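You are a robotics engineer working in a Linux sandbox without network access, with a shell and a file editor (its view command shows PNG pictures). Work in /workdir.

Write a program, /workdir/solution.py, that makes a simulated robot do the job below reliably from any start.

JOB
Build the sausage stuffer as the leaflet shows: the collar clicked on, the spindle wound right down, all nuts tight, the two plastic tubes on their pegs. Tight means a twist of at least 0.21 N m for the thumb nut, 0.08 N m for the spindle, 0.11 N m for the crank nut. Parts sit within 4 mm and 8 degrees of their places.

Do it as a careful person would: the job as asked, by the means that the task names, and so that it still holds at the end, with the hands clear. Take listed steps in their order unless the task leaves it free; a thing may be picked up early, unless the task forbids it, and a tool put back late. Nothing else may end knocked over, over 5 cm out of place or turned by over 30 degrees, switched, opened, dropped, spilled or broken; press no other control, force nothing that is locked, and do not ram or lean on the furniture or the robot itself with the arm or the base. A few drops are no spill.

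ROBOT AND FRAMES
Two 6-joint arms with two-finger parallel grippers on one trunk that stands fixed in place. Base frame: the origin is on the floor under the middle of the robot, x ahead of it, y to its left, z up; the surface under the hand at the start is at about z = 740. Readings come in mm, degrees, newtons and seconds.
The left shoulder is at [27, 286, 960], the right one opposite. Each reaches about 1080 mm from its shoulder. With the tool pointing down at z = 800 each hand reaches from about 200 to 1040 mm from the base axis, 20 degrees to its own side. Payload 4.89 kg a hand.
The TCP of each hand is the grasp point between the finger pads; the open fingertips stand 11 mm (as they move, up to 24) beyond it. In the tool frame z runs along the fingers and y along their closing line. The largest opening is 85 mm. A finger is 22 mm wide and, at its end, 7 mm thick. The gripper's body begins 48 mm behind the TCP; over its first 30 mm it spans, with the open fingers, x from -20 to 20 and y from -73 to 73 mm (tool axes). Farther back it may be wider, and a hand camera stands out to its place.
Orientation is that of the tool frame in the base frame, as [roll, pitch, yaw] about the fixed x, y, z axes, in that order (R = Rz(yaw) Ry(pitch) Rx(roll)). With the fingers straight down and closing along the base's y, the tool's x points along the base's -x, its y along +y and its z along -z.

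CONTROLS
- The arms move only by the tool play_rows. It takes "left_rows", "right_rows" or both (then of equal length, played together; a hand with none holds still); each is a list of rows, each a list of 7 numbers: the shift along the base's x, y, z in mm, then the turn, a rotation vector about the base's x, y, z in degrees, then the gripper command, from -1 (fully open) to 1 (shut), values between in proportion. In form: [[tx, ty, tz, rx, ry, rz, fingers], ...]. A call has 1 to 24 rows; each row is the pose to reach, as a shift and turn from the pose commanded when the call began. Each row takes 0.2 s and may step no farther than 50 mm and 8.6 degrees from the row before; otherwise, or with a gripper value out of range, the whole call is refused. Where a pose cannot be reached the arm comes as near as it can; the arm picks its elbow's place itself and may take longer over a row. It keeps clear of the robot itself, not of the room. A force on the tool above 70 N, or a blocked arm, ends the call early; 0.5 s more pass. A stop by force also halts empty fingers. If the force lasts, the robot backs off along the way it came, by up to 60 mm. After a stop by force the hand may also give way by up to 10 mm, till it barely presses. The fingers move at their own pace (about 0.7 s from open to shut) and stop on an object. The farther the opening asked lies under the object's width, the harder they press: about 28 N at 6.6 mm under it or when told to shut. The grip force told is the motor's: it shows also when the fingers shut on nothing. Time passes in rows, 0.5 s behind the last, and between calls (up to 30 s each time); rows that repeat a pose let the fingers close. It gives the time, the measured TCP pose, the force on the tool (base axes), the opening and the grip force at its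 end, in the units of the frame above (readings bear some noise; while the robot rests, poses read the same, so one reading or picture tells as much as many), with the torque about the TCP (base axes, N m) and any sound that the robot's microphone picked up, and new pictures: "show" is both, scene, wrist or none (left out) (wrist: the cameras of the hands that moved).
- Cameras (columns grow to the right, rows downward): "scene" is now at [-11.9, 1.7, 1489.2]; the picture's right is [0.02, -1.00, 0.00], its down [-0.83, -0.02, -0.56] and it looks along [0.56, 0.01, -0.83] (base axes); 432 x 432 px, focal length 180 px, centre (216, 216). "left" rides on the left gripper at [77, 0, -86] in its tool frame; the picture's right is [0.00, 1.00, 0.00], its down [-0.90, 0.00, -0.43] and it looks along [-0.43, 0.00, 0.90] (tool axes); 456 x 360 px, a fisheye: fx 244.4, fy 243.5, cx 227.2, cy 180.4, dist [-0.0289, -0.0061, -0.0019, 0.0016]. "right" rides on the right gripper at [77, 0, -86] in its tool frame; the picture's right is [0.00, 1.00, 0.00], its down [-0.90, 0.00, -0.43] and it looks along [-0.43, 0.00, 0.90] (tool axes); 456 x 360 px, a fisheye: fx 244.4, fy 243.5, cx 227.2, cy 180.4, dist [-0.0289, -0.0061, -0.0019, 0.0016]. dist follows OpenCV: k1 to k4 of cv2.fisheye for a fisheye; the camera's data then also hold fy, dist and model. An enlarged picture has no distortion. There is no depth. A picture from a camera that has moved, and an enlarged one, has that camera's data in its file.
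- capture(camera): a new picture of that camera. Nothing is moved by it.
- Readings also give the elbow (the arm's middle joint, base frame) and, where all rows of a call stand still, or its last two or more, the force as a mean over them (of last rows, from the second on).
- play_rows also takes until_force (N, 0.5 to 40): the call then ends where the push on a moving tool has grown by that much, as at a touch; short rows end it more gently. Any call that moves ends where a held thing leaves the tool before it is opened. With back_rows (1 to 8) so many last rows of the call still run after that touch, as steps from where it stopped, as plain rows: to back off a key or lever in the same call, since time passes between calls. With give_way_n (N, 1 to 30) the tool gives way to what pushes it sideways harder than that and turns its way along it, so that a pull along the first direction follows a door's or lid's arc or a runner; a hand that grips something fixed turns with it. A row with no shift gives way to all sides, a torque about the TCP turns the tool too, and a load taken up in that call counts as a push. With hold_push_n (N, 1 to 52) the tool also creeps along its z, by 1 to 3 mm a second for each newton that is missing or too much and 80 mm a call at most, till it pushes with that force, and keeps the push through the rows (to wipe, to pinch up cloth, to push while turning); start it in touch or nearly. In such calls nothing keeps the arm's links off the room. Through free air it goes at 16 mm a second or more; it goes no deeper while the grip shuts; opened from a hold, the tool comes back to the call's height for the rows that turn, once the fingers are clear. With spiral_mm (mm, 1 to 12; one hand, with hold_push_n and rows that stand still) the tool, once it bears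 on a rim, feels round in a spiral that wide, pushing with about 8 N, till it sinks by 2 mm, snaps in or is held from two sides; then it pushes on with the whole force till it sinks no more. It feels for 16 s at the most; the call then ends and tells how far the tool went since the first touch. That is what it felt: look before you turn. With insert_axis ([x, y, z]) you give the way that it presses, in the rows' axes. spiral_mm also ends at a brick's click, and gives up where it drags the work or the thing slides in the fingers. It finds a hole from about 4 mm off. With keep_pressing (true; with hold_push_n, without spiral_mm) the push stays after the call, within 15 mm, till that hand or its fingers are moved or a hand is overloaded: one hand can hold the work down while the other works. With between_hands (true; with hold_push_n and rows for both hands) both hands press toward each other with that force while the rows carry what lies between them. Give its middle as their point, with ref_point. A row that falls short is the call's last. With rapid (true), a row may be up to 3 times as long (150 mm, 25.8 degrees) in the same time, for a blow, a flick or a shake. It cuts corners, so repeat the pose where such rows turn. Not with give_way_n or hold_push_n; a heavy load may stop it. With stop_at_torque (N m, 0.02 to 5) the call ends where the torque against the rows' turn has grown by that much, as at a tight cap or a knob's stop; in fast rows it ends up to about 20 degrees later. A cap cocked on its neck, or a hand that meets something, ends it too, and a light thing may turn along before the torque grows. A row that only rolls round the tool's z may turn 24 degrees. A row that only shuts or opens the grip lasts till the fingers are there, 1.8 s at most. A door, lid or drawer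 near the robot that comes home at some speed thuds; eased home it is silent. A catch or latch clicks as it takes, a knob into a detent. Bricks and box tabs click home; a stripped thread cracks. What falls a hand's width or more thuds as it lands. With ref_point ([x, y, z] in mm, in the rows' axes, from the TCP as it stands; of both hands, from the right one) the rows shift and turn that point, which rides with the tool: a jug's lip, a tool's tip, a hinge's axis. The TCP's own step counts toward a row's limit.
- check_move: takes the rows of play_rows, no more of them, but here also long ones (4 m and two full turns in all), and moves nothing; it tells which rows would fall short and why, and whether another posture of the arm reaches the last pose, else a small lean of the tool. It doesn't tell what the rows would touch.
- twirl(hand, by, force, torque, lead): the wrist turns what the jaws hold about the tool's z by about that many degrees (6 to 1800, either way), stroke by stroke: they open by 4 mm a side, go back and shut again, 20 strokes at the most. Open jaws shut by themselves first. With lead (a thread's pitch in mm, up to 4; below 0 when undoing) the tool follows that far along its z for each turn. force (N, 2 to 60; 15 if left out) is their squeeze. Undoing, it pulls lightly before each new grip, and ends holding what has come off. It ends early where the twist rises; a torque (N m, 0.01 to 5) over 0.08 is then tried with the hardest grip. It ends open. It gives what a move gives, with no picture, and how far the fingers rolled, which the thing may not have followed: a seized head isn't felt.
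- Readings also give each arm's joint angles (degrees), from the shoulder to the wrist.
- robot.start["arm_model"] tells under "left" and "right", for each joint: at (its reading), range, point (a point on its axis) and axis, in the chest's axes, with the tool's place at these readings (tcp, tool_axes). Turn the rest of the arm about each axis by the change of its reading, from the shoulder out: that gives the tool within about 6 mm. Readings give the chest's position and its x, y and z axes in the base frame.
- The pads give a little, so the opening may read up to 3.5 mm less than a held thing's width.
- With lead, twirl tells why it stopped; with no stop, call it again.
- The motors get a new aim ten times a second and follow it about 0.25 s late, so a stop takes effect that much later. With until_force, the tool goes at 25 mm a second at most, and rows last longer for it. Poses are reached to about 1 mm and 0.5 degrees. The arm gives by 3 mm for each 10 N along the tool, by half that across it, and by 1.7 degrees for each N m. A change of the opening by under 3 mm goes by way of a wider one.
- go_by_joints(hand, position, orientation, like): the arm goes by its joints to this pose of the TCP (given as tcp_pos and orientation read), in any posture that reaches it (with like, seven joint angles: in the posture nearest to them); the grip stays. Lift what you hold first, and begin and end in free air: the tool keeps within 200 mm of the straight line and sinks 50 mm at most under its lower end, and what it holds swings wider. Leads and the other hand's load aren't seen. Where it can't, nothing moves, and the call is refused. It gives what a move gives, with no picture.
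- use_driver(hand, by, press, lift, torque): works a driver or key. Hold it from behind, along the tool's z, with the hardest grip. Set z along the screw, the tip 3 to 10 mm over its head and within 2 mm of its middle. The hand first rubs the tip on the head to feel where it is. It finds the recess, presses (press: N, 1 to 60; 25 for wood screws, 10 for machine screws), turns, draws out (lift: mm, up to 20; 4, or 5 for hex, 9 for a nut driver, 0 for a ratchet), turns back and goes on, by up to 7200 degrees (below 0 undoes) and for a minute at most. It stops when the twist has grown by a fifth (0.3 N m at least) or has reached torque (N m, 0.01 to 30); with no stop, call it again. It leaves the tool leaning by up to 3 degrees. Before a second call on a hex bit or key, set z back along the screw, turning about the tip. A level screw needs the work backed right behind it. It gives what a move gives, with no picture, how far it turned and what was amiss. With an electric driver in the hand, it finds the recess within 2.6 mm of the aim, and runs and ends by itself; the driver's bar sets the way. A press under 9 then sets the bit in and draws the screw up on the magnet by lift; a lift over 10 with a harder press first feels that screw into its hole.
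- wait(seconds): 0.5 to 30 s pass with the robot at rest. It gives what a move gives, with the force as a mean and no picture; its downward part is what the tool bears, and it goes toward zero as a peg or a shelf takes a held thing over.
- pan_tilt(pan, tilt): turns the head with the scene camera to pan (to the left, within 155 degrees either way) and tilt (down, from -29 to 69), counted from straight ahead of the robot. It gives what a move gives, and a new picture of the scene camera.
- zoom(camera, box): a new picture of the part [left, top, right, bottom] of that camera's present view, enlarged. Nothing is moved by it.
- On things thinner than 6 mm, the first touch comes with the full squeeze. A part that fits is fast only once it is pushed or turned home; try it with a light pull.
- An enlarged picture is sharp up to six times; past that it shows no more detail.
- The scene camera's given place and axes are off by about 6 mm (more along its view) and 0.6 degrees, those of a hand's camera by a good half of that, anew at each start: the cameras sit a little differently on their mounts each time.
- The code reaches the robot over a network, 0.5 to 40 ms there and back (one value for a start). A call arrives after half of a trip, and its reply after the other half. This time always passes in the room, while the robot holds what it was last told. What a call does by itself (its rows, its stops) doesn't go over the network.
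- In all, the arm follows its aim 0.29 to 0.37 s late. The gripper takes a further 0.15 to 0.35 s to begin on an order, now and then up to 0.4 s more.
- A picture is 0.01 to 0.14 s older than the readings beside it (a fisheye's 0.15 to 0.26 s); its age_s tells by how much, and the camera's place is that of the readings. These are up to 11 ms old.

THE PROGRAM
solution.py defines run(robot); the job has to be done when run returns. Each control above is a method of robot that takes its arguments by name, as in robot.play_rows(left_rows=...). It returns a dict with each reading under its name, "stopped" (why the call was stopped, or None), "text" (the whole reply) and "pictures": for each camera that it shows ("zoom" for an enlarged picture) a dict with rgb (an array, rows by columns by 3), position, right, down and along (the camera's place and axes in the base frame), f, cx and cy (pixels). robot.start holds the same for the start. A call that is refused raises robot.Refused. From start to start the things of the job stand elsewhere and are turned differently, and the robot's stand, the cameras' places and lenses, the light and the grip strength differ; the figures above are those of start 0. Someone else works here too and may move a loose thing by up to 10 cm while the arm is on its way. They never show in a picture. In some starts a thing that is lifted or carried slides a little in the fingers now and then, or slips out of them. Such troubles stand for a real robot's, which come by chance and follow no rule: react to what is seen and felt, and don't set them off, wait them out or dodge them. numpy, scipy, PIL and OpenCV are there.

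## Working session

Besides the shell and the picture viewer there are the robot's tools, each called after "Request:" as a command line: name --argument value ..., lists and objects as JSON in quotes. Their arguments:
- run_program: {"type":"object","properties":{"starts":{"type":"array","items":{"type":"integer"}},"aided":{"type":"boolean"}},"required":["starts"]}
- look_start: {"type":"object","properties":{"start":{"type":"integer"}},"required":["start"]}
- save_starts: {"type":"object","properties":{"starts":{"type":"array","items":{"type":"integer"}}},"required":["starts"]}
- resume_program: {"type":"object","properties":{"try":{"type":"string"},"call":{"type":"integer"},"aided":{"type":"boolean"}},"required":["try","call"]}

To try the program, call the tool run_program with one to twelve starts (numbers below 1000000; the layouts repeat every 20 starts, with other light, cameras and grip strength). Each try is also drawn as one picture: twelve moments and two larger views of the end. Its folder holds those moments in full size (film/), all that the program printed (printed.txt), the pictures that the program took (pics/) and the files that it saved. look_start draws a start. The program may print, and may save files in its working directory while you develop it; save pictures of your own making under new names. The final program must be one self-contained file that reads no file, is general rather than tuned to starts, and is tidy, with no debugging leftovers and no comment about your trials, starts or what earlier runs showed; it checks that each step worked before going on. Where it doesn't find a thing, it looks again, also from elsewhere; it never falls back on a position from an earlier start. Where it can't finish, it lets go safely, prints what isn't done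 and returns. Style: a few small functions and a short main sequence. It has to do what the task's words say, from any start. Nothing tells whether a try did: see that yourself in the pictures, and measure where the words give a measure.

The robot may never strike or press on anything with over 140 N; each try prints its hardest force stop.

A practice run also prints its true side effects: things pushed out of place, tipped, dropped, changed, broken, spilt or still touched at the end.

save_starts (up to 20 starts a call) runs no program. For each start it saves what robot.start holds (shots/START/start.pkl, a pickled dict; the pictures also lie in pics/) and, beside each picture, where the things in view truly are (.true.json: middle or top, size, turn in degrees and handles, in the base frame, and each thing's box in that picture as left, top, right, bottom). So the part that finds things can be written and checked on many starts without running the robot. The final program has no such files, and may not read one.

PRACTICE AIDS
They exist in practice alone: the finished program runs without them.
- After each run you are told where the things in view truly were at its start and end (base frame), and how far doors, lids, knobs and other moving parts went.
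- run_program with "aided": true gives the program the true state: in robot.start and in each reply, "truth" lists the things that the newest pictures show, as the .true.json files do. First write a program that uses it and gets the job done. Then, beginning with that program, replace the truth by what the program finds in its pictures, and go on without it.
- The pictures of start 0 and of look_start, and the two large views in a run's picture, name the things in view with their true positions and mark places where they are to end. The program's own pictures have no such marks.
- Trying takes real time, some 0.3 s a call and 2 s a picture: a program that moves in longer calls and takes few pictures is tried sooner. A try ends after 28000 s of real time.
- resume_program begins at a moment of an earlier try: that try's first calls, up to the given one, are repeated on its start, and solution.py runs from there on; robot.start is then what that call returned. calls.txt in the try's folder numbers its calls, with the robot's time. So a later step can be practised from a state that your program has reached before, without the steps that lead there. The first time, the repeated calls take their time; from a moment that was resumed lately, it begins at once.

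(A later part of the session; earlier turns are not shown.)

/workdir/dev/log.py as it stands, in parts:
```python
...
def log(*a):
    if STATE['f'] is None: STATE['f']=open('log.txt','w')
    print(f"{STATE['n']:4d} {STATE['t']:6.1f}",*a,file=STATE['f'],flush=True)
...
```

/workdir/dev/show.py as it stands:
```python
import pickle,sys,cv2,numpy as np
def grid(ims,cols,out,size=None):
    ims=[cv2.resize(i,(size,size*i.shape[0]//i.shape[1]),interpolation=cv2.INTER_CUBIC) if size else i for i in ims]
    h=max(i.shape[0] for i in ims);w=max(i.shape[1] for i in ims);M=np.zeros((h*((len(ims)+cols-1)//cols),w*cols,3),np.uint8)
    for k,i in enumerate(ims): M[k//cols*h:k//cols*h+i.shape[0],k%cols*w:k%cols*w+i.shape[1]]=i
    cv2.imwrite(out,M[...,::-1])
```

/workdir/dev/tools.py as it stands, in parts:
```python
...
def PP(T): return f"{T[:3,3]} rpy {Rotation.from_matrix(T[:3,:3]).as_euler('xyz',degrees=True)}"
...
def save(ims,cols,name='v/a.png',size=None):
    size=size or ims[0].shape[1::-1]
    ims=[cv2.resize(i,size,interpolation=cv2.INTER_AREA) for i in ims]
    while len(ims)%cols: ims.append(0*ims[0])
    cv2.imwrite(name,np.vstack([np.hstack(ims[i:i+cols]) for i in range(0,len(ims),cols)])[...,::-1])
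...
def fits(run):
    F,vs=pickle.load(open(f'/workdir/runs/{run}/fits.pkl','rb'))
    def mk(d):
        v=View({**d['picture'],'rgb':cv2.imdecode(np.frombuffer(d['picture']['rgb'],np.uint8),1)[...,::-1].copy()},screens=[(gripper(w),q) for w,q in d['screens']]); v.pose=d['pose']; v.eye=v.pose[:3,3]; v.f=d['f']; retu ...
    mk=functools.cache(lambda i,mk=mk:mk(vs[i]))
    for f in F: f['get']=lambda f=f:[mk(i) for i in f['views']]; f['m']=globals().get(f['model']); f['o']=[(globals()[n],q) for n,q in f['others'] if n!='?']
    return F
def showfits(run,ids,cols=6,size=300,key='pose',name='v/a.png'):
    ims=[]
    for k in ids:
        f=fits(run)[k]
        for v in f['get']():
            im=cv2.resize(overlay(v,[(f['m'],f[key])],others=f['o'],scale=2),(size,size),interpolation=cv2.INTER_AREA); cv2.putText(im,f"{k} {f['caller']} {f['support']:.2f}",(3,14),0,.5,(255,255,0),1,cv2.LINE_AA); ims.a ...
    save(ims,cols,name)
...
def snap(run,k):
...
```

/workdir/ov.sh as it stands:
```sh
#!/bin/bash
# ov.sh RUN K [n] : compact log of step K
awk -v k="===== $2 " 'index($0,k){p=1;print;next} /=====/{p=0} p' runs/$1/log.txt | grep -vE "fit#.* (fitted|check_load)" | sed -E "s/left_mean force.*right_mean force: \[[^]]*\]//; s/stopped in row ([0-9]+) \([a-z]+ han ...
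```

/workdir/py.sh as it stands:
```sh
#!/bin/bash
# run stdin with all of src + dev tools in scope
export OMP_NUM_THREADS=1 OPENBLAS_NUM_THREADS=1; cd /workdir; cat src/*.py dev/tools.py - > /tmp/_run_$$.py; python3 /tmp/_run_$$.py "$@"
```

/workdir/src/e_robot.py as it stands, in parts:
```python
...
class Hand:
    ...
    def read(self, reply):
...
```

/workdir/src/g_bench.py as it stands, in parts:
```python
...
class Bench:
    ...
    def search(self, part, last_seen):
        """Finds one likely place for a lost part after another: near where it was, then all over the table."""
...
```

```bash
cd /workdir && sed -n 80,140p dev/tools.py; cat runs/030_start432/printed.txt | head -30; ./py.sh <<'EOF'
F=fits('030_start432')
for k in (23,24,26,27,28,29,38,41,42):
    f=F[k]; print(k,PP(f['start']),PP(f['pose']))
print(PP(snap('030_start432',0)['state']['poses'][0]) if isinstance(snap('030_start432',0),dict) else '')
showfits('030_start432',[28,29,42],3,400)
EOF
```

```text
@functools.cache
def SET(): return pickle.load(open('/workdir/dev/set.pkl','rb'))
def sviews(i,n,kind='survey'): d=SET()[i][n]; return [hview(p,d['error']) for p in d[kind]]
def save(ims,cols,name='v/a.png',size=None):
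    size=size or ims[0].shape[1::-1]
    ims=[cv2.resize(i,size,interpolation=cv2.INTER_AREA) for i in ims]
    while len(ims)%cols: ims.append(0*ims[0])
    cv2.imwrite(name,np.vstack([np.hstack(ims[i:i+cols]) for i in range(0,len(ims),cols)])[...,::-1])
def white_of(i,n): return np.percentile(np.vstack([p['rgb'][::4,::4].reshape(-1,3) for p in SET()[i][n]['cal']]),80,axis=0)
def spins(rest,step=15,span=360): return [turn('z',a)@rest for a in range(0,span,step)]
@functools.cache
def fits(run):
    F,vs=pickle.load(open(f'/workdir/runs/{run}/fits.pkl','rb'))
    def mk(d):
        v=View({**d['picture'],'rgb':cv2.imdecode(np.frombuffer(d['picture']['rgb'],np.uint8),1)[...,::-1].copy()},screens=[(gripper(w),q) for w,q in d['screens']]); v.pose=d['pose']; v.eye=v.pose[:3,3]; v.f=d['f']; return v
    mk=functools.cache(lambda i,mk=mk:mk(vs[i]))
    for f in F: f['get']=lambda f=f:[mk(i) for i in f['views']]; f['m']=globals().get(f['model']); f['o']=[(globals()[n],q) for n,q in f['others'] if n!='?']
    return F
def showfits(run,ids,cols=6,size=300,key='pose',name='v/a.png'):
    ims=[]
    for k in ids:
        f=fits(run)[k]
        for v in f['get']():
            im=cv2.resize(overlay(v,[(f['m'],f[key])],others=f['o'],scale=2),(size,size),interpolation=cv2.INTER_AREA); cv2.putText(im,f"{k} {f['caller']} {f['support']:.2f}",(3,14),0,.5,(255,255,0),1,cv2.LINE_AA); ims.append(im)
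    save(ims,cols,name)
FOUND_ORDER={'left':[None,None,0,3,4,5,1,2,6],'right':[None,None,9,15,7,8,18,12,13,16,10,11,17,14]}
class FakeRobot:
    Refused=KeyError
    def __init__(s,st): s.start=st
@functools.cache
def FOUND(): return {**pickle.load(open('/workdir/dev/found0.pkl','rb')),**pickle.load(open('/workdir/dev/found10.pkl','rb'))}
def layout(i):
    d=SET()[i]; b=Bench(FakeRobot(d['start'])); b.unsure=[]
    b.base.pose=d['left']['base']; b.table=b.base.pose[2,3]
    for n,s in (('left',1),('right',-1)):
        L=FOUND()[i,n]; dz=shift(z=b.table-d[n]['base'][2,3]); b.leaflet.pose=dz@L[0]; b.boards[s].pose=dz@L[1]
        for k,p in zip(FOUND_ORDER[n][2:],L[2:]): b.parts[k].pose=dz@p@(shift(z=-4.7) if k in (12,13) else np.eye(4))
    return b
def snap(run,k):
    s=pickle.load(open(f'/workdir/runs/{run}/snaps.pkl','rb'))[k]; st=s['start']
    st={**st,'pictures':{n:{**p,'rgb':np.zeros((360,456,3),np.uint8)} for n,p in st['pictures'].items()}}
    b=Bench(FakeRobot(st)); s=s['state']; b.table=s['table']; b.unsure=[]
    for t,p in zip((b.base,b.leaflet,b.boards[1],b.boards[-1]),s['poses']): t.pose=p
    for t,(p,d) in zip(b.parts,s['parts']): t.pose,t.placed=p,d
    for k,(e,w) in s['hands'].items(): b.hands[k].error,b.hands[k].white=e,w
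    return b
Trouble with the steel tube: it does not go in.
Trouble with the steel tube: it does not go in.
Trouble with the steel tube: it does not go in.
Trouble with the steel tube: it does not go in.
Trouble with the steel tube: it does not go in.
Trouble with the steel tube: it does not go in.
Trouble with the steel tube: it does not go in.
Trouble with the steel tube: it does not go in.
Trouble with the steel tube: it does not go in.
Trouble with the steel tube: it does not go in.
Not done: steel tube, fork, piston, seal, seal plate, collar, spacer, spacer, bridge, washer, washer, thumb nut, thumb nut, spindle, crank, crank nut, white tube, black tube
t 1144 cpu 116 rss 233
23 [632.44 114.21 746.68] rpy [1.29 1.84 0.42] [634.25 114.39 747.6 ] rpy [-0.02 -0.13 -0.78]
24 [634.25 114.39 747.6 ] rpy [-0.02 -0.13 -0.78] [634.21 114.4  747.63] rpy [-0.02 -0.12 -2.01]
26 [634.24 114.39 750.6 ] rpy [-0.02 -0.13 -0.78] [634.26 114.38 747.58] rpy [-0.03 -0.14 -2.3 ]
27 [634.28 114.37 747.54] rpy [-0.03 -0.15 -2.45] [634.26 114.35 747.55] rpy [ 0.02 -0.12 -2.49]
28 [634.28 114.37 747.54] rpy [-0.03 -0.15 -2.45] [634.3  114.36 747.53] rpy [ 0.02 -0.15 -2.6 ]
29 [483.04 -76.79 739.25] rpy [  0.    -0.   173.79] [483.39 -75.9  739.25] rpy [ -0.     0.   173.64]
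38 [483.04 -76.79 755.25] rpy [  0.     0.   173.79] [484.32 -76.56 756.  ] rpy [  0.09   0.14 173.63]
41 [483.04 -76.79 755.25] rpy [  0.     0.   173.79] [484.32 -76.56 756.  ] rpy [  0.09   0.14 173.63]
42 [484.32 -76.56 756.  ] rpy [   0.15    0.08 -158.37] [484.17 -76.61 755.97] rpy [   0.14   -0.02 -157.89]
```

View /workdir/v/a.png

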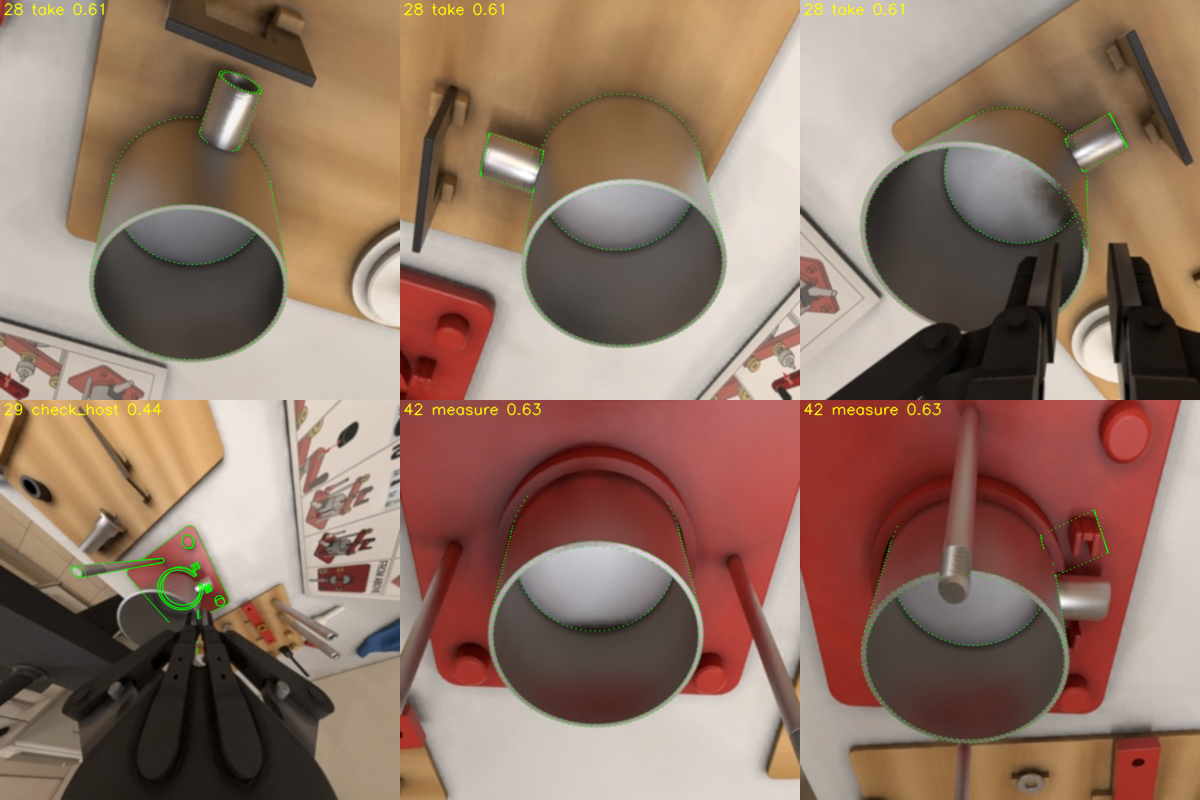

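```bash
cd /workdir && W=190 ./ov.sh 030_start438 16 1,75; cat runs/030_start438/printed.txt | head -30
```

```text
 622 1450.7 ===== 16 crank nut
 622 1450.7 > locate crank nut
 624 1456.3 17r [-196.8 -289.6 -221.6 -0.1 -0. -29.2] r -> [479.3 -477.8 893.1] F [-0.4 0.3 0.4] w 40.5 0.1 
 627 1460.8 18r [0.7 15.9 -1.3 -0. -0. -90.2] r -> [478.8 -461.5 892. ] F [-0.1 -0.1 0.2] w 40.5 0.0 
 628 1460.8 fit#396 measure CRANK_NUT sup 0.63 moved [-0.2 0.3 -0.5 0.6 -1.8 0.1] at [486.5 -470.6 748.7] tilt 0.3
 628 1460.8 fit#397 measure CRANK_NUT sup 0.63 moved [-0. 0. -0. 0. 0. 0.1] at [486.5 -470.6 748.7] tilt 0.3
 628 1460.8 fit#398 measure CRANK_NUT sup 0.62 moved [0.4 -0.2 2.8 -1.6 -2.4 1.5] at [486.9 -470.8 748.5] tilt 3.3
 628 1460.8 fit#399 measure CRANK_NUT sup 0.63 moved [-0. 0. -3. 0.2 0.2 0.5] at [486.5 -470.5 748.8] tilt 0.1
 628 1460.8 > take crank nut
 628 1460.8 > approach crank nut
 630 1465.8 17r [7.6 -9.1 -80.5 4.2 23.2 82.6] r -> [487.6 -471.4 810.9] F [-0.3 0. 0.2] w 40.5 0.1 
 630 1465.8 grip cost 2.0 lean 0 open 40 back 35 room 12 right
 631 1465.8 fit#400 take CRANK_NUT sup 0.80 moved [0.3 -0. 0. 0. 0. 0. ] at [486.7 -470.5 748.8] tilt 0.1
 631 1465.8 fit#401 take CRANK_NUT sup 0.60 moved [0.5 -0.2 -0.2 -1. -1.6 -0.5] at [487. -470.7 748.5] tilt 1.9
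 632 1468.7 10r [-1.4 1.2 -34.7 -1.1 -1.6 -0.3] r uf -> [485.4 -469.1 776.6] F [-0.9 -0.8 -0.5] w 40.5 0.0 
 633 1471.0 2r [0. 0. 0. 0. 0. 0.] r -> [485.4 -469.1 776.6] F [-0.3 0.4 -0.5] w 25.5 37.6 
 633 1471.0 > put
 633 1471.0 > hover
 633 1471.0 > draw_out
 634 1472.6 4r [0. 0. 30. 0. 0. 0.] r -> [485.6 -468.9 806.6] F [0.2 -0.4 -0.9] w 25.5 36.9 
 636 1477.2 18r [184.5 330.4 210.5 0.8 1.6 5.9] r -> [669.4 -139.4 1016.2] F [-0.4 0.2 -0.1] w 25.5 37.3 
 636 1477.2 > check_host
 637 1477.2 fit#402 check_host SPINDLE sup 0.61 moved [0.2 -0. -0. 0. -0. 0. ] at [670.3 -138.9 853.8] tilt 0.4
 639 1479.9 7r [-0.3 0.8 -31.4 0. 0. 0. ] r uf -> [670.2 -138.4 985. ] F [0.1 -0.2 0.6] w 25.5 36.9 
 640 1480.7 1r [-1.1 -0.2 -0.2 0. 0. 0. ] r uf -> [668.9 -138.1 985.1] F [0.1 -0.1 -0.6] w 25.5 36.7 
 641 1481.6 1r [0.2 -0.5 -0.3 0. 0. 0. ] r uf -> [668.9 -138.2 985.1] F [-0.3 0.2 0.2] w 25.5 37.5 
 641 1481.6 place [670.1 -138.5 939.8] final lean 0 misfit 0.4 0.2
 641 1481.6 > feed
 642 1483.7 7r [0. 0. -9.3 0. 0. 0. ] r uf -> [669. -138.8 978.9] F [0.3 0.7 0.1] w 25.5 37.6 STOP touch
 642 1483.7 fed to 10.3
 642 1483.7 > screw
 643 1485.9 8r [0. 0. 0. 0. -0. 141.1] r {'hold_push_n': 3} -> [668.2 -139.4 978.7] F [0.8 0.2 3.3] w 25.5 37.3 
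 644 1490.0 17r [0. 0. 0. -1.6 2.3 -325.4] r {'hold_push_n': 3, 'stop_at_torque': 0.05} -> [668. -139. 978.6] F [0.5 -0.1 2.6] w 25.5 37.4 
 645 1491.7 2r [0. 0. 0. 0. 0. 0.] r -> [667.9 -139.1 978. ] F [0.6 0.2 0.6] w 32.7 0.2 heard: thud, thud, thud
 646 1492.5 1r [2.2 0.6 -0.4 0. 0. 0. ] r uf -> [669.9 -139.2 977.8] F [0.4 0.3 0. ] w 32.7 0.0 
 647 1493.4 1r [0.2 0.7 -0.2 0. 0. 0. ] r uf -> [670.8 -138.3 977.9] F [0.3 -0.6 0.3] w 32.7 0.1 
 648 1494.3 1r [-0.7 -0.2 -0.3 0. 0. 0. ] r uf -> [670. -138.2 976.9] F [-0.9 -0.1 0.5] w 32.7 0.0 
 649 1497.0 twirl r {'by': 900, 'force': 15, 'lead': 1, 'torque': 0.17} -> [670.1 -138.7 976.8] F [-0.2 0.6 0.1] w 0.0 30.3 STOP the jaws are shut, and hold nothing fingers rolled: 0.0 strok
 650 1499.2 twirl r {'by': 900, 'force': 15, 'lead': 1, 'torque': 0.17} -> [670.1 -138.7 976.8] F [0.6 0.3 -0.4] w 0.0 30.4 STOP the jaws are shut, and hold nothing fingers rolled: 0.0 strok
 651 1501.4 twirl r {'by': 900, 'force': 15, 'lead': 1, 'torque': 0.17} -> [670.1 -138.7 976.8] F [-0.5 1.3 0.5] w 0.0 30.2 STOP the jaws are shut, and hold nothing fingers rolled: 0.0 strok
 652 1503.5 twirl r {'by': 900, 'force': 15, 'lead': 1, 'torque': 0.17} -> [670.1 -138.7 976.8] F [1.2 0. -0.2] w 0.0 31.3 STOP the jaws are shut, and hold nothing fingers rolled: 0.0 stroke
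 653 1505.7 twirl r {'by': 900, 'force': 15, 'lead': 1, 'torque': 0.17} -> [670.1 -138.8 976.8] F [0. 0. 0.3] w 0.0 29.9 STOP the jaws are shut, and hold nothing fingers rolled: 0.0 strokes:
 654 1507.9 twirl r {'by': 900, 'force': 15, 'lead': 1, 'torque': 0.17} -> [670.1 -138.7 976.8] F [0.1 -0.6 -0.2] w 0.0 30.5 STOP the jaws are shut, and hold nothing fingers rolled: 0.0 stro
 655 1510.0 twirl r {'by': 900, 'force': 15, 'lead': 1, 'torque': 0.17} -> [670.1 -138.7 976.8] F [-0.4 0.4 0.8] w 0.0 30.6 STOP the jaws are shut, and hold nothing fingers rolled: 0.0 strok
 656 1512.2 twirl r {'by': 900, 'force': 15, 'lead': 1, 'torque': 0.17} -> [670.1 -138.7 976.8] F [0.3 0.3 -0.2] w 0.0 30.2 STOP the jaws are shut, and hold nothing fingers rolled: 0.0 strok
 657 1513.5 3r [0. -0.2 35. 0. 0. 0. ] r -> [669.9 -138.7 1012.1] F [-0.6 -0.2 -0.8] w 0.0 30.5 
 657 1513.5 > locate crank nut
 659 1519.3 22r [-10.3 4.1 70.2 -27.2 -3.4 124.9] r -> [659.5 -134.4 1081.9] F [0.5 -0.5 -0.2] w 40.3 0.0 
 662 1523.9 19r [6.7 -14.7 0.4 -0. -0. 90. ] r -> [665.8 -149.4 1082.3] F [-0.6 -0.4 0.2] w 40.3 0.1 
 663 1523.9 fit#411 measure CRANK_NUT sup 0.19 moved [-4.4 -3.2 -0.4 -10. 14.4 0. ] at [665.8 -141.7 939.3] tilt 17.6
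 663 1523.9 fit#412 measure CRANK_NUT sup 0.16 moved [-2. 0.8 4.8 11.4 -2.6 -6. ] at [668.1 -137.7 948.6] tilt 11.7
 663 1523.9 fit#413 measure CRANK_NUT sup 0.15 moved [-2.9 1.7 3. 9.4 -0.4 -4.4] at [667.2 -136.8 949.8] tilt 9.4
 663 1523.9 fit#414 measure CRANK_NUT sup 0.15 moved [-2.8 0.8 3.6 6.5 -3.9 -3.9] at [667.4 -137.7 951.3] tilt 7.6
 663 1523.9 fit#415 measure CRANK_NUT sup 0.19 moved [-4.4 -3.2 -0.4 -10. 14.4 0. ] at [665.8 -141.7 939.3] tilt 17.6
 663 1523.9 fit#416 measure CRANK_NUT sup 0.29 moved [0. 0.1 0.8 -0.3 -4.5 0.7] at [662. -135.4 929.7] tilt 3.0
 663 1523.9 fit#417 measure CRANK_NUT sup 0.28 moved [-0. 0.1 0.3 1.7 -0.7 -0.3] at [662. -135.3 930. ] tilt 1.1
 663 1523.9 fit#418 measure CRANK_NUT sup 0.34 moved [0.3 0.1 0.3 2.1 -1.4 0.1] at [662.2 -135.4 927. ] tilt 0.8
 663 1523.9 fit#419 measure CRANK_NUT sup 0.26 moved [-1.1 0.4 -0.1 -2. 0.9 1.4] at [660.9 -134.9 932.6] tilt 5.2
 663 1523.9 > take crank nut
 663 1523.9 > approach crank nut
 665 1532.8 17r [-14.4 16.6 -88. -12.4 19.9 -78.4] r -> [651.7 -133.1 995.4] F [0.4 -0.6 1.3] w 40.3 0.1 
 665 1532.8 grip cost 13.5 lean 1 open 40 back 35 room 1 right
 666 1532.8 fit#420 take CRANK_NUT sup 0.51 moved [-0.1 -0. -0. 0. -0.1 0. ] at [662.1 -135.4 927. ] tilt 0.9
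 666 1532.8 fit#421 take CRANK_NUT sup 0.32 moved [0.1 -0.1 0.2 1.5 -1.9 1.2] at [662.3 -135.6 927.2] tilt 2.5
 667 1536.2 13r [-0.9 -1.3 -40.2 1.7 -2.1 1. ] r uf -> [651.5 -134.3 954.3] F [0. 0.1 -0.4] w 40.3 0.2 
 668 1537.7 2r [0. 0. 0. 0. 0. 0.] r -> [649.4 -133.9 954.3] F [-5.8 0.9 0. ] w 18.3 4.9 
 668 1537.7 TROUBLE take the fingers missed it
 668 1537.7 > recover
 669 1539.2 2r [0. 0. 0. 0. 0. 0.] l -> [399. 518.9 1088.6] F [0.2 -0.9 -0.8] w 49.1 0.1 
 670 1541.1 2r [0. 0. 0. 0. 0. 0.] r -> [649.9 -133.8 954.2] F [-0.5 0.7 0.3] w 25.3 0.1 
 671 1542.4 3r [-1. -0.6 35. 0. 0. 0. ] r -> [650.3 -135.3 989. ] F [0.6 -0.3 0.5] w 25.3 0.0 
 671 1542.4 > locate crank nut
 673 1545.4 9r [1.1 3.4 80.8 -6.1 -19.1 -11.4] r -> [649.9 -131.6 1071. ] F [-0.4 0.1 0.5] w 40.5 0.1 
 676 1550.0 19r [8.3 -14.7 -1.2 -0.1 0.1 90.1] r -> [659.3 -145.9 1069.7] F [1.2 -1.4 0.3] w 40.5 0.2 
 677 1550.0 fit#422 measure CRANK_NUT sup 0.29 moved [-0.5 0.3 0.7 -0.1 -1.8 -1.4] at [661.9 -135.2 927.9] tilt 4.2
Trouble with the crank nut: the fingers missed it.
Trouble with the crank nut: it is nowhere to be seen.
Trouble with the crank nut: there is no room to grip it.
Trouble with the crank nut: there is no room to grip it.
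Trouble with the crank nut: there is no room to grip it.
Trouble with the crank nut: there is no room to grip it.
Trouble with the crank nut: there is no room to grip it.
Trouble with the crank nut: there is no room to grip it.
Trouble with the crank nut: there is no room to grip it.
Trouble with the crank nut: there is no room to grip it.
Trouble with the crank nut: there is no room to grip it.
Trouble with the crank nut: there is no room to grip it.
Trouble with the crank nut: there is no room to grip it.
Not done: crank nut, white tube, black tube
t 2134 cpu 384 rss 346
```

```bash
cd /workdir && ./py.sh <<'EOF'
F=fits('030_start438')
ims=[]
for k in (397,400,402,403):
    for v in F[k]['get'](): ims.append(v.rgb)
save(ims,3,size=(400,400))
print([ (k,F[k]['caller'],F[k]['model'],round(F[k]['support'],2)) for k in range(396,412)])
EOF
grep -h "fed to" runs/0{25,26,27,30}_*/log.txt | wc -l
for r in runs/0{25,26,27,30}_*; do awk '/===== 16 /{p=1;next} /=====/{p=0} p' $r/log.txt | grep -E "fed to" | tr '\n' ' ' | sed "s|^|$r |"; echo; done | awk 'NF>1'
```

```text
[(396, 'measure', 'CRANK_NUT', 0.63), (397, 'measure', 'CRANK_NUT', 0.63), (398, 'measure', 'CRANK_NUT', 0.62), (399, 'measure', 'CRANK_NUT', 0.63), (400, 'take', 'CRANK_NUT', 0.8), (401, 'take', 'CRANK_NUT', 0.6), (402, 'check_host', 'SPINDLE', 0.61), (403, 'fitted', 'CRANK_NUT', 0.57), (404, 'fitted', 'CRANK_NUT', 0.55), (405, 'fitted', 'CRANK_NUT', 0.17), (406, 'fitted', 'CRANK_NUT', 0.22), (407, 'fitted', 'CRANK_NUT', 0.18), (408, 'fitted', 'CRANK_NUT', 0.16), (409, 'fitted', 'CRANK_NUT', 0.11), (410, 'fitted', 'CRANK_NUT', 0.11), (411, 'measure', 'CRANK_NUT', 0.19)]
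791
runs/025_start200  675 1456.5 fed to 7.5 
runs/025_start207 1009 2181.8 fed to 7.6 
runs/025_start211  679 1618.0 fed to 4.7  700 1652.1 fed to 5.5  727 1694.1 fed to 5.1  750 1729.0 fed to 4.9  772 1759.3 fed to 10.4  827 1849.0 fed to 3.0  849 1883.0 fed to 3.4  871 1922.6 fed to 6.4 
runs/025_start212  618 1468.4 fed to 4.5  638 1506.2 fed to 5.2  658 1541.1 fed to 5.1  682 1578.4 fed to 3.0  703 1607.7 fed to 7.2 
runs/025_start213  979 2127.9 fed to 1.2 1000 2158.4 fed to 7.4 
runs/025_start214  648 1484.0 fed to 7.6 
runs/025_start218  730 1611.2 fed to 6.9 
runs/026_start200  649 1466.1 fed to 6.8 
runs/026_start202  686 1517.5 fed to 7.0 
runs/026_start204  697 1617.3 fed to 7.1 
runs/026_start208  664 1572.7 fed to 6.8 
runs/026_start209  710 1619.8 fed to 0.5  731 1651.5 fed to 7.2 
runs/026_start210  645 1533.5 fed to 7.5 
runs/026_start213  654 1522.4 fed to 1.0  676 1559.4 fed to 2.2  699 1594.6 fed to 9.7 
runs/026_start216  642 1505.5 fed to 6.9 
runs/026_start217  677 1541.6 fed to 9.2 
runs/027_start301  675 1677.1 fed to 7.4 
runs/027_start303  641 1504.3 fed to 6.9 
runs/027_start305  715 1572.9 fed to 1.2  736 1605.8 fed to 6.8 
runs/027_start306  689 1557.7 fed to 0.5  709 1593.4 fed to 6.7 
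runs/027_start307  628 1455.5 fed to 7.1 
runs/027_start311  659 1595.1 fed to 2.1  682 1627.7 fed to 7.1 
runs/027_start312  621 1501.4 fed to 0.4  644 1541.7 fed to 7.3 
runs/027_start315  611 1480.9 fed to 7.1 
runs/027_start318  711 1600.5 fed to 6.7 
runs/027_start319  613 1448.3 fed to 0.5  633 1480.2 fed to 7.5 
runs/030_start420  659 1515.7 fed to 6.7 
runs/030_start428  699 1614.3 fed to 7.0 
runs/030_start429  654 1435.6 fed to 0.7  676 1467.5 fed to 7.2 
runs/030_start430  623 1425.5 fed to 10.1 
runs/030_start433  647 1537.0 fed to 3.1  671 1574.5 fed to 7.6 
runs/030_start434  695 1588.4 fed to 7.1 
runs/030_start438  642 1483.7 fed to 10.3 
runs/030_start439  660 1484.4 fed to 7.2 
runs/030_start443  625 1511.9 fed to 7.0 
```

View /workdir/v/a.png

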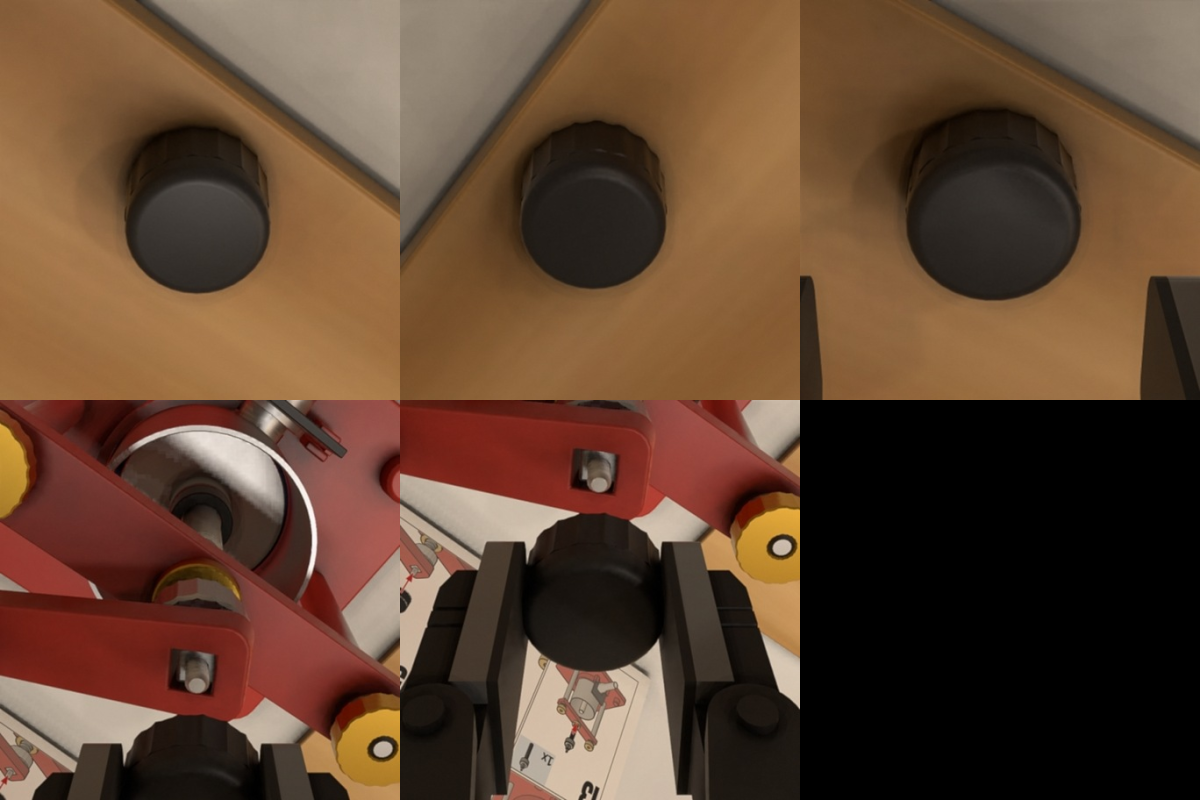

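```bash
cd /workdir && cat > dev/threads.py <<'EOF'
import re,glob,sys
for K in (12,13,14,16):
  print('== step',K)
  out=[]
  for f in sorted(glob.glob('runs/0[23][05-9]_*/log.txt')+glob.glob('runs/03[1-9]_*/log.txt')):
    L=open(f).read().split('=====')
    for b in L:
        if not b.startswith(' %d '%K): continue
        lines=b.split('\n')
        for i,l in enumerate(lines):
            if '> screw' in l:
                j=max(k for k in range(i) if 'fed to' in lines[k]); fed=float(lines[j].split()[-1])
                z=lambda l: float(re.search(r'-> \[\s*\S+\s+\S+\s+([\d.]+)',l)[1])
                z0=z(lines[j-1]); r=[l for l in lines[i+1:i+4] if 'hold_push' in l]
                spir=sum('spiral' in l for l in lines[max(0,j-8):j])
                rolled=sum(float(x) for x in re.findall(r'fingers rolled: (\S+)','\n'.join(lines[i:i+40])))
                out.append(f"{f[5:-8].replace('_start',':')} {fed:.1f}>{fed+z(r[-1])-z0:.1f} s{spir} {rolled/360:.1f}")
  print(' | '.join(out))
EOF
python3 dev/threads.py
```

```text
== step 12
025:200 8.2>4.1 s0 5.2 | 025:207 8.6>1.2 s0 5.7 | 025:211 8.6>4.4 s0 7.6 | 025:212 7.8>1.8 s0 5.2 | 025:213 8.1>4.7 s0 6.1 | 025:214 8.3>3.9 s0 5.2 | 025:218 8.6>3.1 s1 5.2 | 026:200 8.8>3.3 s0 5.2 | 026:202 7.9>2.6 s0 5.2 | 026:204 8.5>3.0 s0 5.2 | 026:208 8.1>2.5 s0 5.2 | 026:209 7.7>2.5 s0 5.3 | 026:210 7.8>3.1 s1 6.0 | 026:213 7.9>2.7 s0 5.5 | 026:216 7.8>5.0 s0 5.9 | 026:217 7.3>1.4 s0 5.2 | 027:301 8.7>3.4 s0 7.1 | 027:303 7.8>4.4 s0 5.2 | 027:305 8.3>4.2 s0 5.2 | 027:306 8.3>4.3 s1 5.2 | 027:307 7.7>3.1 s0 5.2 | 027:311 -0.0>-4.1 s1 6.1 | 027:312 7.3>2.8 s1 5.2 | 027:315 7.6>6.2 s1 5.2 | 027:318 7.9>3.9 s0 5.2 | 027:319 8.4>5.7 s0 5.9 | 030:420 7.8>2.4 s0 5.2 | 030:428 8.4>4.5 s0 5.2 | 030:429 6.6>-0.4 s1 5.2 | 030:430 7.4>1.3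 s0 5.6 | 030:433 8.4>3.4 s0 5.5 | 030:434 7.9>5.2 s1 6.0 | 030:438 8.3>4.4 s0 5.3 | 030:439 7.2>2.0 s1 5.2 | 030:443 7.6>1.9 s1 5.2
== step 13
025:200 8.5>4.2 s0 5.2 | 025:207 8.8>3.4 s0 6.7 | 025:211 7.9>3.9 s0 6.5 | 025:212 7.7>2.8 s0 5.2 | 025:213 8.0>2.6 s0 5.2 | 025:214 7.9>4.5 s1 5.2 | 025:218 7.1>5.5 s1 5.2 | 026:200 8.3>4.4 s0 5.2 | 026:202 7.7>2.8 s0 5.2 | 026:204 8.5>4.3 s0 6.0 | 026:208 8.1>3.3 s0 5.2 | 026:209 8.1>2.4 s0 5.2 | 026:210 8.3>4.8 s0 5.2 | 026:213 7.8>2.6 s0 5.2 | 026:216 8.6>5.0 s1 5.2 | 026:217 7.5>3.9 s1 5.2 | 027:301 8.0>2.6 s0 6.3 | 027:303 8.3>5.0 s1 5.2 | 027:305 8.5>4.6 s0 5.2 | 027:306 7.7>4.4 s0 5.2 | 027:307 8.5>4.7 s1 5.2 | 027:311 7.4>2.6 s1 5.8 | 027:312 7.7>2.8 s0 5.2 | 027:315 7.8>2.8 s0 5.2 | 027:318 7.9>3.1 s1 5.2 | 027:319 8.4>3.5 s0 5.2 | 030:420 6.3>0.9 s1 5.2 | 030:428 7.6>1.6 s0 5.2 | 030:429 7.8>1.1 s0 5.2 | 030:430 6.6>1.2 s1 5.2 | 030:433 8.2>2.9 s0 5.5 | 030:434 7.6>4.4 s1 5.3 | 030:438 8.3>4.0 s0 5.2 | 030:439 8.1>3.0 s1 5.2 | 030:443 7.7>2.2 s1 5.6
== step 14
025:200 46.8>40.0 s0 3.1 | 025:207 47.4>38.9 s0 3.1 | 025:211 47.8>39.6 s0 3.1 | 025:212 48.3>40.1 s0 3.1 | 025:213 49.5>48.8 s0 3.7 | 025:214 49.3>42.6 s0 3.1 | 025:218 47.5>39.8 s0 3.1 | 026:200 47.4>41.3 s0 3.1 | 026:202 47.4>39.9 s0 3.1 | 026:204 47.9>41.0 s0 3.1 | 026:208 47.6>42.2 s0 3.1 | 026:209 48.0>41.4 s0 3.1 | 026:210 48.5>41.8 s0 3.1 | 026:213 47.9>40.7 s0 3.1 | 026:216 47.8>41.5 s0 3.1 | 026:217 48.0>40.7 s0 3.1 | 027:301 48.0>40.0 s0 3.1 | 027:303 47.6>42.5 s0 3.1 | 027:305 47.5>40.9 s0 3.1 | 027:306 47.7>40.6 s0 3.1 | 027:307 47.6>41.1 s0 3.1 | 027:311 48.3>39.2 s0 3.1 | 027:312 47.8>41.2 s0 3.1 | 027:315 47.3>40.7 s0 3.0 | 027:318 48.0>40.7 s0 3.1 | 027:319 48.0>40.0 s0 3.1 | 030:420 47.5>34.0 s0 3.1 | 030:428 48.2>41.1 s0 3.1 | 030:429 47.7>40.7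 s0 3.1 | 030:430 48.5>39.4 s0 3.1 | 030:433 48.3>41.5 s0 3.1 | 030:434 47.7>41.7 s0 3.1 | 030:438 48.2>40.4 s0 3.1 | 030:439 48.0>41.6 s0 3.1 | 030:443 48.7>40.3 s0 3.1
== step 16
025:200 7.5>7.3 s0 6.0 | 025:207 7.6>7.3 s0 6.0 | 025:211 10.4>10.7 s0 0.0 | 025:211 6.4>5.7 s1 5.8 | 025:212 7.2>7.4 s0 6.0 | 025:213 7.4>7.3 s0 5.8 | 025:214 7.6>7.3 s1 5.9 | 025:218 6.9>6.7 s0 5.8 | 026:200 6.8>6.9 s0 6.0 | 026:202 7.0>6.6 s0 5.9 | 026:204 7.1>6.3 s0 6.0 | 026:208 6.8>6.8 s0 5.8 | 026:209 7.2>7.2 s0 6.1 | 026:210 7.5>7.6 s0 6.0 | 026:213 9.7>5.9 s0 5.8 | 026:216 6.9>7.1 s0 6.0 | 026:217 9.2>7.0 s0 5.8 | 027:301 7.4>6.7 s0 5.8 | 027:303 6.9>7.2 s0 5.8 | 027:305 6.8>6.8 s0 5.8 | 027:306 6.7>6.0 s0 5.9 | 027:307 7.1>7.1 s0 5.8 | 027:311 7.1>6.0 s0 5.8 | 027:312 7.3>7.5 s0 6.0 | 027:315 7.1>6.9 s0 5.8 | 027:318 6.7>7.5 s0 6.0 | 027:319 7.5>7.4 s0 6.0 | 030:420 6.7>5.3 s0 5.9 | 030:428 7.0>7.1 s0 6.0 | 030:429 7.2>6.9 s0 6.0 | 030:430 10.1>6.2 s0 5.5 | 030:433 7.6>7.1 s0 6.1 | 030:434 7.1>7.3 s0 6.0 | 030:438 10.3>10.0 s0 0.0 | 030:439 7.2>7.0 s0 6.0 | 030:443 7.0>7.5 s0 6.0
```

```bash
cd /workdir && cat src/a_geometry.py
```

```text
"""Builds the sausage stuffer of the leaflet.

Every part is known as a small solid model. The head camera finds the parts, the hand cameras
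fit the models' edges to measure them on the table, in the fingers and in place, and each
grip and each insertion is chosen for its clearance and checked by touch and by sight.
"""
import bisect
import contextlib
import dataclasses
import functools
import heapq
import itertools
import math

import cv2
import numpy as np
from scipy.spatial import KDTree
from scipy.spatial.transform import Rotation

inv, norm = np.linalg.inv, np.linalg.norm


# ---------------------------------------------------------------- poses

def shift(x=0.0, y=0.0, z=0.0):
    pose = np.eye(4)
    pose[:3, 3] = x, y, z
    return pose


def pose_of(position, axes):
    pose = shift(*position)
    pose[:3, :3] = axes
    return pose


def turn(order, *degrees):
    angles = degrees if len(order) > 1 else degrees[0]
    return pose_of((0, 0, 0), Rotation.from_euler(order, angles, degrees=True).as_matrix())


def apply(pose, points):
    return np.asarray(points) @ pose[:3, :3].T + pose[:3, 3]


def unit(vectors):
    return vectors / (norm(vectors, axis=-1, keepdims=True) + 1e-12)


def nudged(pose, step):
    """The pose shifted by step[:3] and turned about its origin by the rotation vector step[3:]."""
    return pose_of(pose[:3, 3] + step[:3], cv2.Rodrigues(np.radians(step[3:]))[0] @ pose[:3, :3])


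def step_to(start, end):
    rotation = Rotation.from_matrix(end[:3, :3] @ start[:3, :3].T)
    return np.r_[end[:3, 3] - start[:3, 3], rotation.as_rotvec(degrees=True)]


def angle(a, b):
    return np.degrees(np.arccos(np.clip(unit(np.asarray(a, float)) @ unit(np.asarray(b, float)), -1, 1)))


def heading(vector):
    return np.degrees(np.arctan2(vector[1], vector[0]))


def best_first(options, *costs):
    """The options with their summed costs, cheapest first; a cost is asked only while the option may be the best."""
    heap = [(0.0, 0.0, 0, k) for k in range(len(options))]
    while heap:
        _, total, asked, k = heapq.heappop(heap)
        if asked == len(costs):
            yield options[k], total
        elif (cost := costs[asked](*options[k])) < np.inf:
            heapq.heappush(heap, (total + cost - 0.3 * asked, total + cost, asked + 1, k))


UP = np.array([0.0, 0.0, 1.0])
DOWN = turn("y", 180)


# ---------------------------------------------------------------- solids

def circle(radius, x=0.0, y=0.0, first=0, last=360):
    angles = np.radians(np.linspace(first, last, int(abs(last - first) / 10) + 1))
    return [(x + radius * np.cos(a), y + radius * np.sin(a)) for a in angles]


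def oblong(length, width, x=0.0, y=0.0, rounding=0.0):
    corners = enumerate(((1, 1), (-1, 1), (-1, -1), (1, -1)))
    return [point for k, (i, j) in corners
            for point in circle(rounding, x + i * (length / 2 - rounding), y + j * (width / 2 - rounding),
                                90 * k, 90 * k + 90)]


def trace(loop, spacing):
    """Evenly spaced points round a closed outline, and its direction at each."""
    closed = np.vstack([loop, loop[:1]])
    sides = np.diff(closed, axis=0)
    ends = np.r_[0, np.cumsum(norm(sides, axis=1))]
    count = max(int(ends[-1] / spacing), 8)
    along = (np.arange(count) + 0.5) * ends[-1] / count
    side = np.searchsorted(ends, along) - 1
    return closed[side] + unit(sides[side]) * (along - ends[side])[:, None], unit(sides[side])


def corners(loop):
    before, after = unit(loop - np.roll(loop, 1, 0)), unit(np.roll(loop, -1, 0) - loop)
    return loop[(before * after).sum(1) < 0.9]


def at_height(flat, z):
    return np.column_stack([flat, np.broadcast_to(z, len(flat))])


class Solid:
    """A turned piece (one loop of r, z) or, with a span of z, a flat one (outline and holes in x, y)."""
    GRAIN = 4

    def __init__(self, colour, *loops, span=None, at=np.eye(4), spacing=2.0):
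        loops = [np.array(loop, float) for loop in loops]
        self.loops = [loop[norm(loop - np.roll(loop, 1, 0), axis=1) > 1e-6] for loop in loops]
        self.colour, self.span, self.at, self.spacing = colour, span, at, spacing
        low, high = self.loops[0].min(0), self.loops[0].max(0)
        if span:
            self.box = np.array([[*low, span[0]], [*high, span[1]]])
        else:
            self.box = np.array([[-high[0], -high[0], low[1]], [high[0], high[0], high[1]]])
        self.origin = low - 1
        section = np.zeros(((high - low + 2) * self.GRAIN).astype(int)[::-1], np.uint8)
        cv2.fillPoly(section, [np.rint((loop - self.origin) * self.GRAIN).astype(int) for loop in self.loops], 1)
        self.section = cv2.erode(section, np.ones((5, 5), np.uint8)) > 0
        self.edges, self.tangents, self.skin = self._flat() if span else self._turned()

    def _flat(self):
        edges, tangents, skin = [], [], []
        levels = np.linspace(*self.span, int((self.span[1] - self.span[0]) / self.spacing) + 2)
        for loop in self.loops:
            points, directions = trace(loop, self.spacing)
            edges += [at_height(points, z) for z in self.span]
            tangents += [at_height(directions, 0)] * 2
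            skin += [at_height(points, z) for z in levels]
            for z in levels[1:-1]:
                edges.append(at_height(corners(loop), z))
                tangents.append(np.tile(UP, (len(edges[-1]), 1)))
        stride = int(self.spacing * self.GRAIN)
        face = np.argwhere(self.section[::stride, ::stride])[:, ::-1] * stride / self.GRAIN + self.origin
        return np.vstack(edges), np.vstack(tangents), np.vstack(skin + [at_height(face, z) for z in self.span])

    def _turned(self):
        def ring(r, z):
            angles = np.linspace(0, 2 * np.pi, int(2 * np.pi * r / self.spacing) + 6, endpoint=False)
            return at_height(r * np.column_stack([np.cos(angles), np.sin(angles)]), z)

        points, directions = trace(self.loops[0], self.spacing)
        wall = (np.abs(directions[:, 1]) > 0.3) & (points[:, 0] > 0)
        self.wall = points[wall], directions[wall]
        edges = np.vstack([ring(r, z) for r, z in corners(self.loops[0]) if r > 0])
        return edges, unit(np.cross(UP, edges)), np.vstack([ring(r, z) for r, z in points if r > 0])

    def contour(self, eye):
        """Points and directions of the creases and, on a turned piece, of the outline seen from the eye."""
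        points, tangents = [self.edges], [self.tangents]
        if not self.span:
            eye = apply(inv(self.at), eye)
            (r, z), (dr, dz) = self.wall[0].T, self.wall[1].T
            cosine = (r + (eye[2] - z) * dr / dz) / (np.hypot(*eye[:2]) + 1e-9)
            seen = np.abs(cosine) < 0.95
            for side in (1, -1):
                angles = np.arctan2(eye[1], eye[0]) + side * np.arccos(cosine[seen])
                outward = np.column_stack([np.cos(angles), np.sin(angles)])
                points.append(at_height(outward * r[seen, None], z[seen]))
                tangents.append(at_height(outward * dr[seen, None], dz[seen]))
        return apply(self.at, np.vstack(points)), np.vstack(tangents) @ self.at[:3, :3].T

    def hides(self, points, eye):
        """Which of the points this piece hides from the eye."""
        starts = apply(inv(self.at), points)
        rays = unit(apply(inv(self.at), eye) - starts) + 1e-9
        crossings = (self.box[:, None] + np.array([0.4, -0.4])[:, None, None] - starts) / rays
        near, far = np.maximum(crossings.min(0).max(1), 0.8), crossings.max(0).min(1)
        hit = far > near
        if hit.any():
            fractions = np.linspace(0, 1, int((far - near)[hit].max() / 1.2) + 2)
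            along = near[hit, None] + (far - near)[hit, None] * fractions
            x, y, z = starts[hit].T[:, :, None] + along * rays[hit].T[:, :, None]
            u, v = (x, y) if self.span else (np.maximum(np.hypot(x, y), 0.8), z)
            column = ((u - self.origin[0]) * self.GRAIN + 0.5).astype(int).clip(0, self.section.shape[1] - 1)
            row = ((v - self.origin[1]) * self.GRAIN + 0.5).astype(int).clip(0, self.section.shape[0] - 1)
            hit[hit] = self.section[row, column].any(1)
        return hit


class Model:
    """The shape of a thing, as a list of solids."""

    def __init__(self, *solids):
        self.solids = solids
        self.skin = np.vstack([apply(solid.at, solid.skin) for solid in solids])
        self.colours = np.concatenate([[solid.colour] * len(solid.skin) for solid in solids])
        self.middle = (self.skin.min(0) + self.skin.max(0)) / 2
        self.radius = norm(self.skin - self.middle, axis=1).max()

    def hides(self, pose, points, eye):
        points, eye = apply(inv(pose), points), apply(inv(pose), eye)
        hidden = np.zeros(len(points), bool)
        in_line = norm(np.cross(unit(eye - points), self.middle - points), axis=1) < self.radius + 2
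        for solid in self.solids:
            asked = in_line & ~hidden
            if asked.any():
                hidden[asked] = solid.hides(points[asked], eye)
        return hidden

    def contour(self, pose, eye):
        pieces = [solid.contour(apply(inv(pose), eye)) for solid in self.solids]
        points, tangents = (np.vstack(column) for column in zip(*pieces))
        return apply(pose, points), tangents @ pose[:3, :3].T


def rod(colour, *profile, **options):
    """A turned piece without a bore."""
    return Solid(colour, [(0, profile[0][1]), *profile, (0, profile[-1][1])], **options)


def sleeve(colour, inner, outer, bottom, top, **options):
    return Solid(colour, [(inner, bottom), (outer, bottom), (outer, top), (inner, top)], **options)


def block(colour, length, width, x, y, bottom, top, **options):
    return Solid(colour, oblong(length, width, x, y), span=(bottom, top), **options)
```

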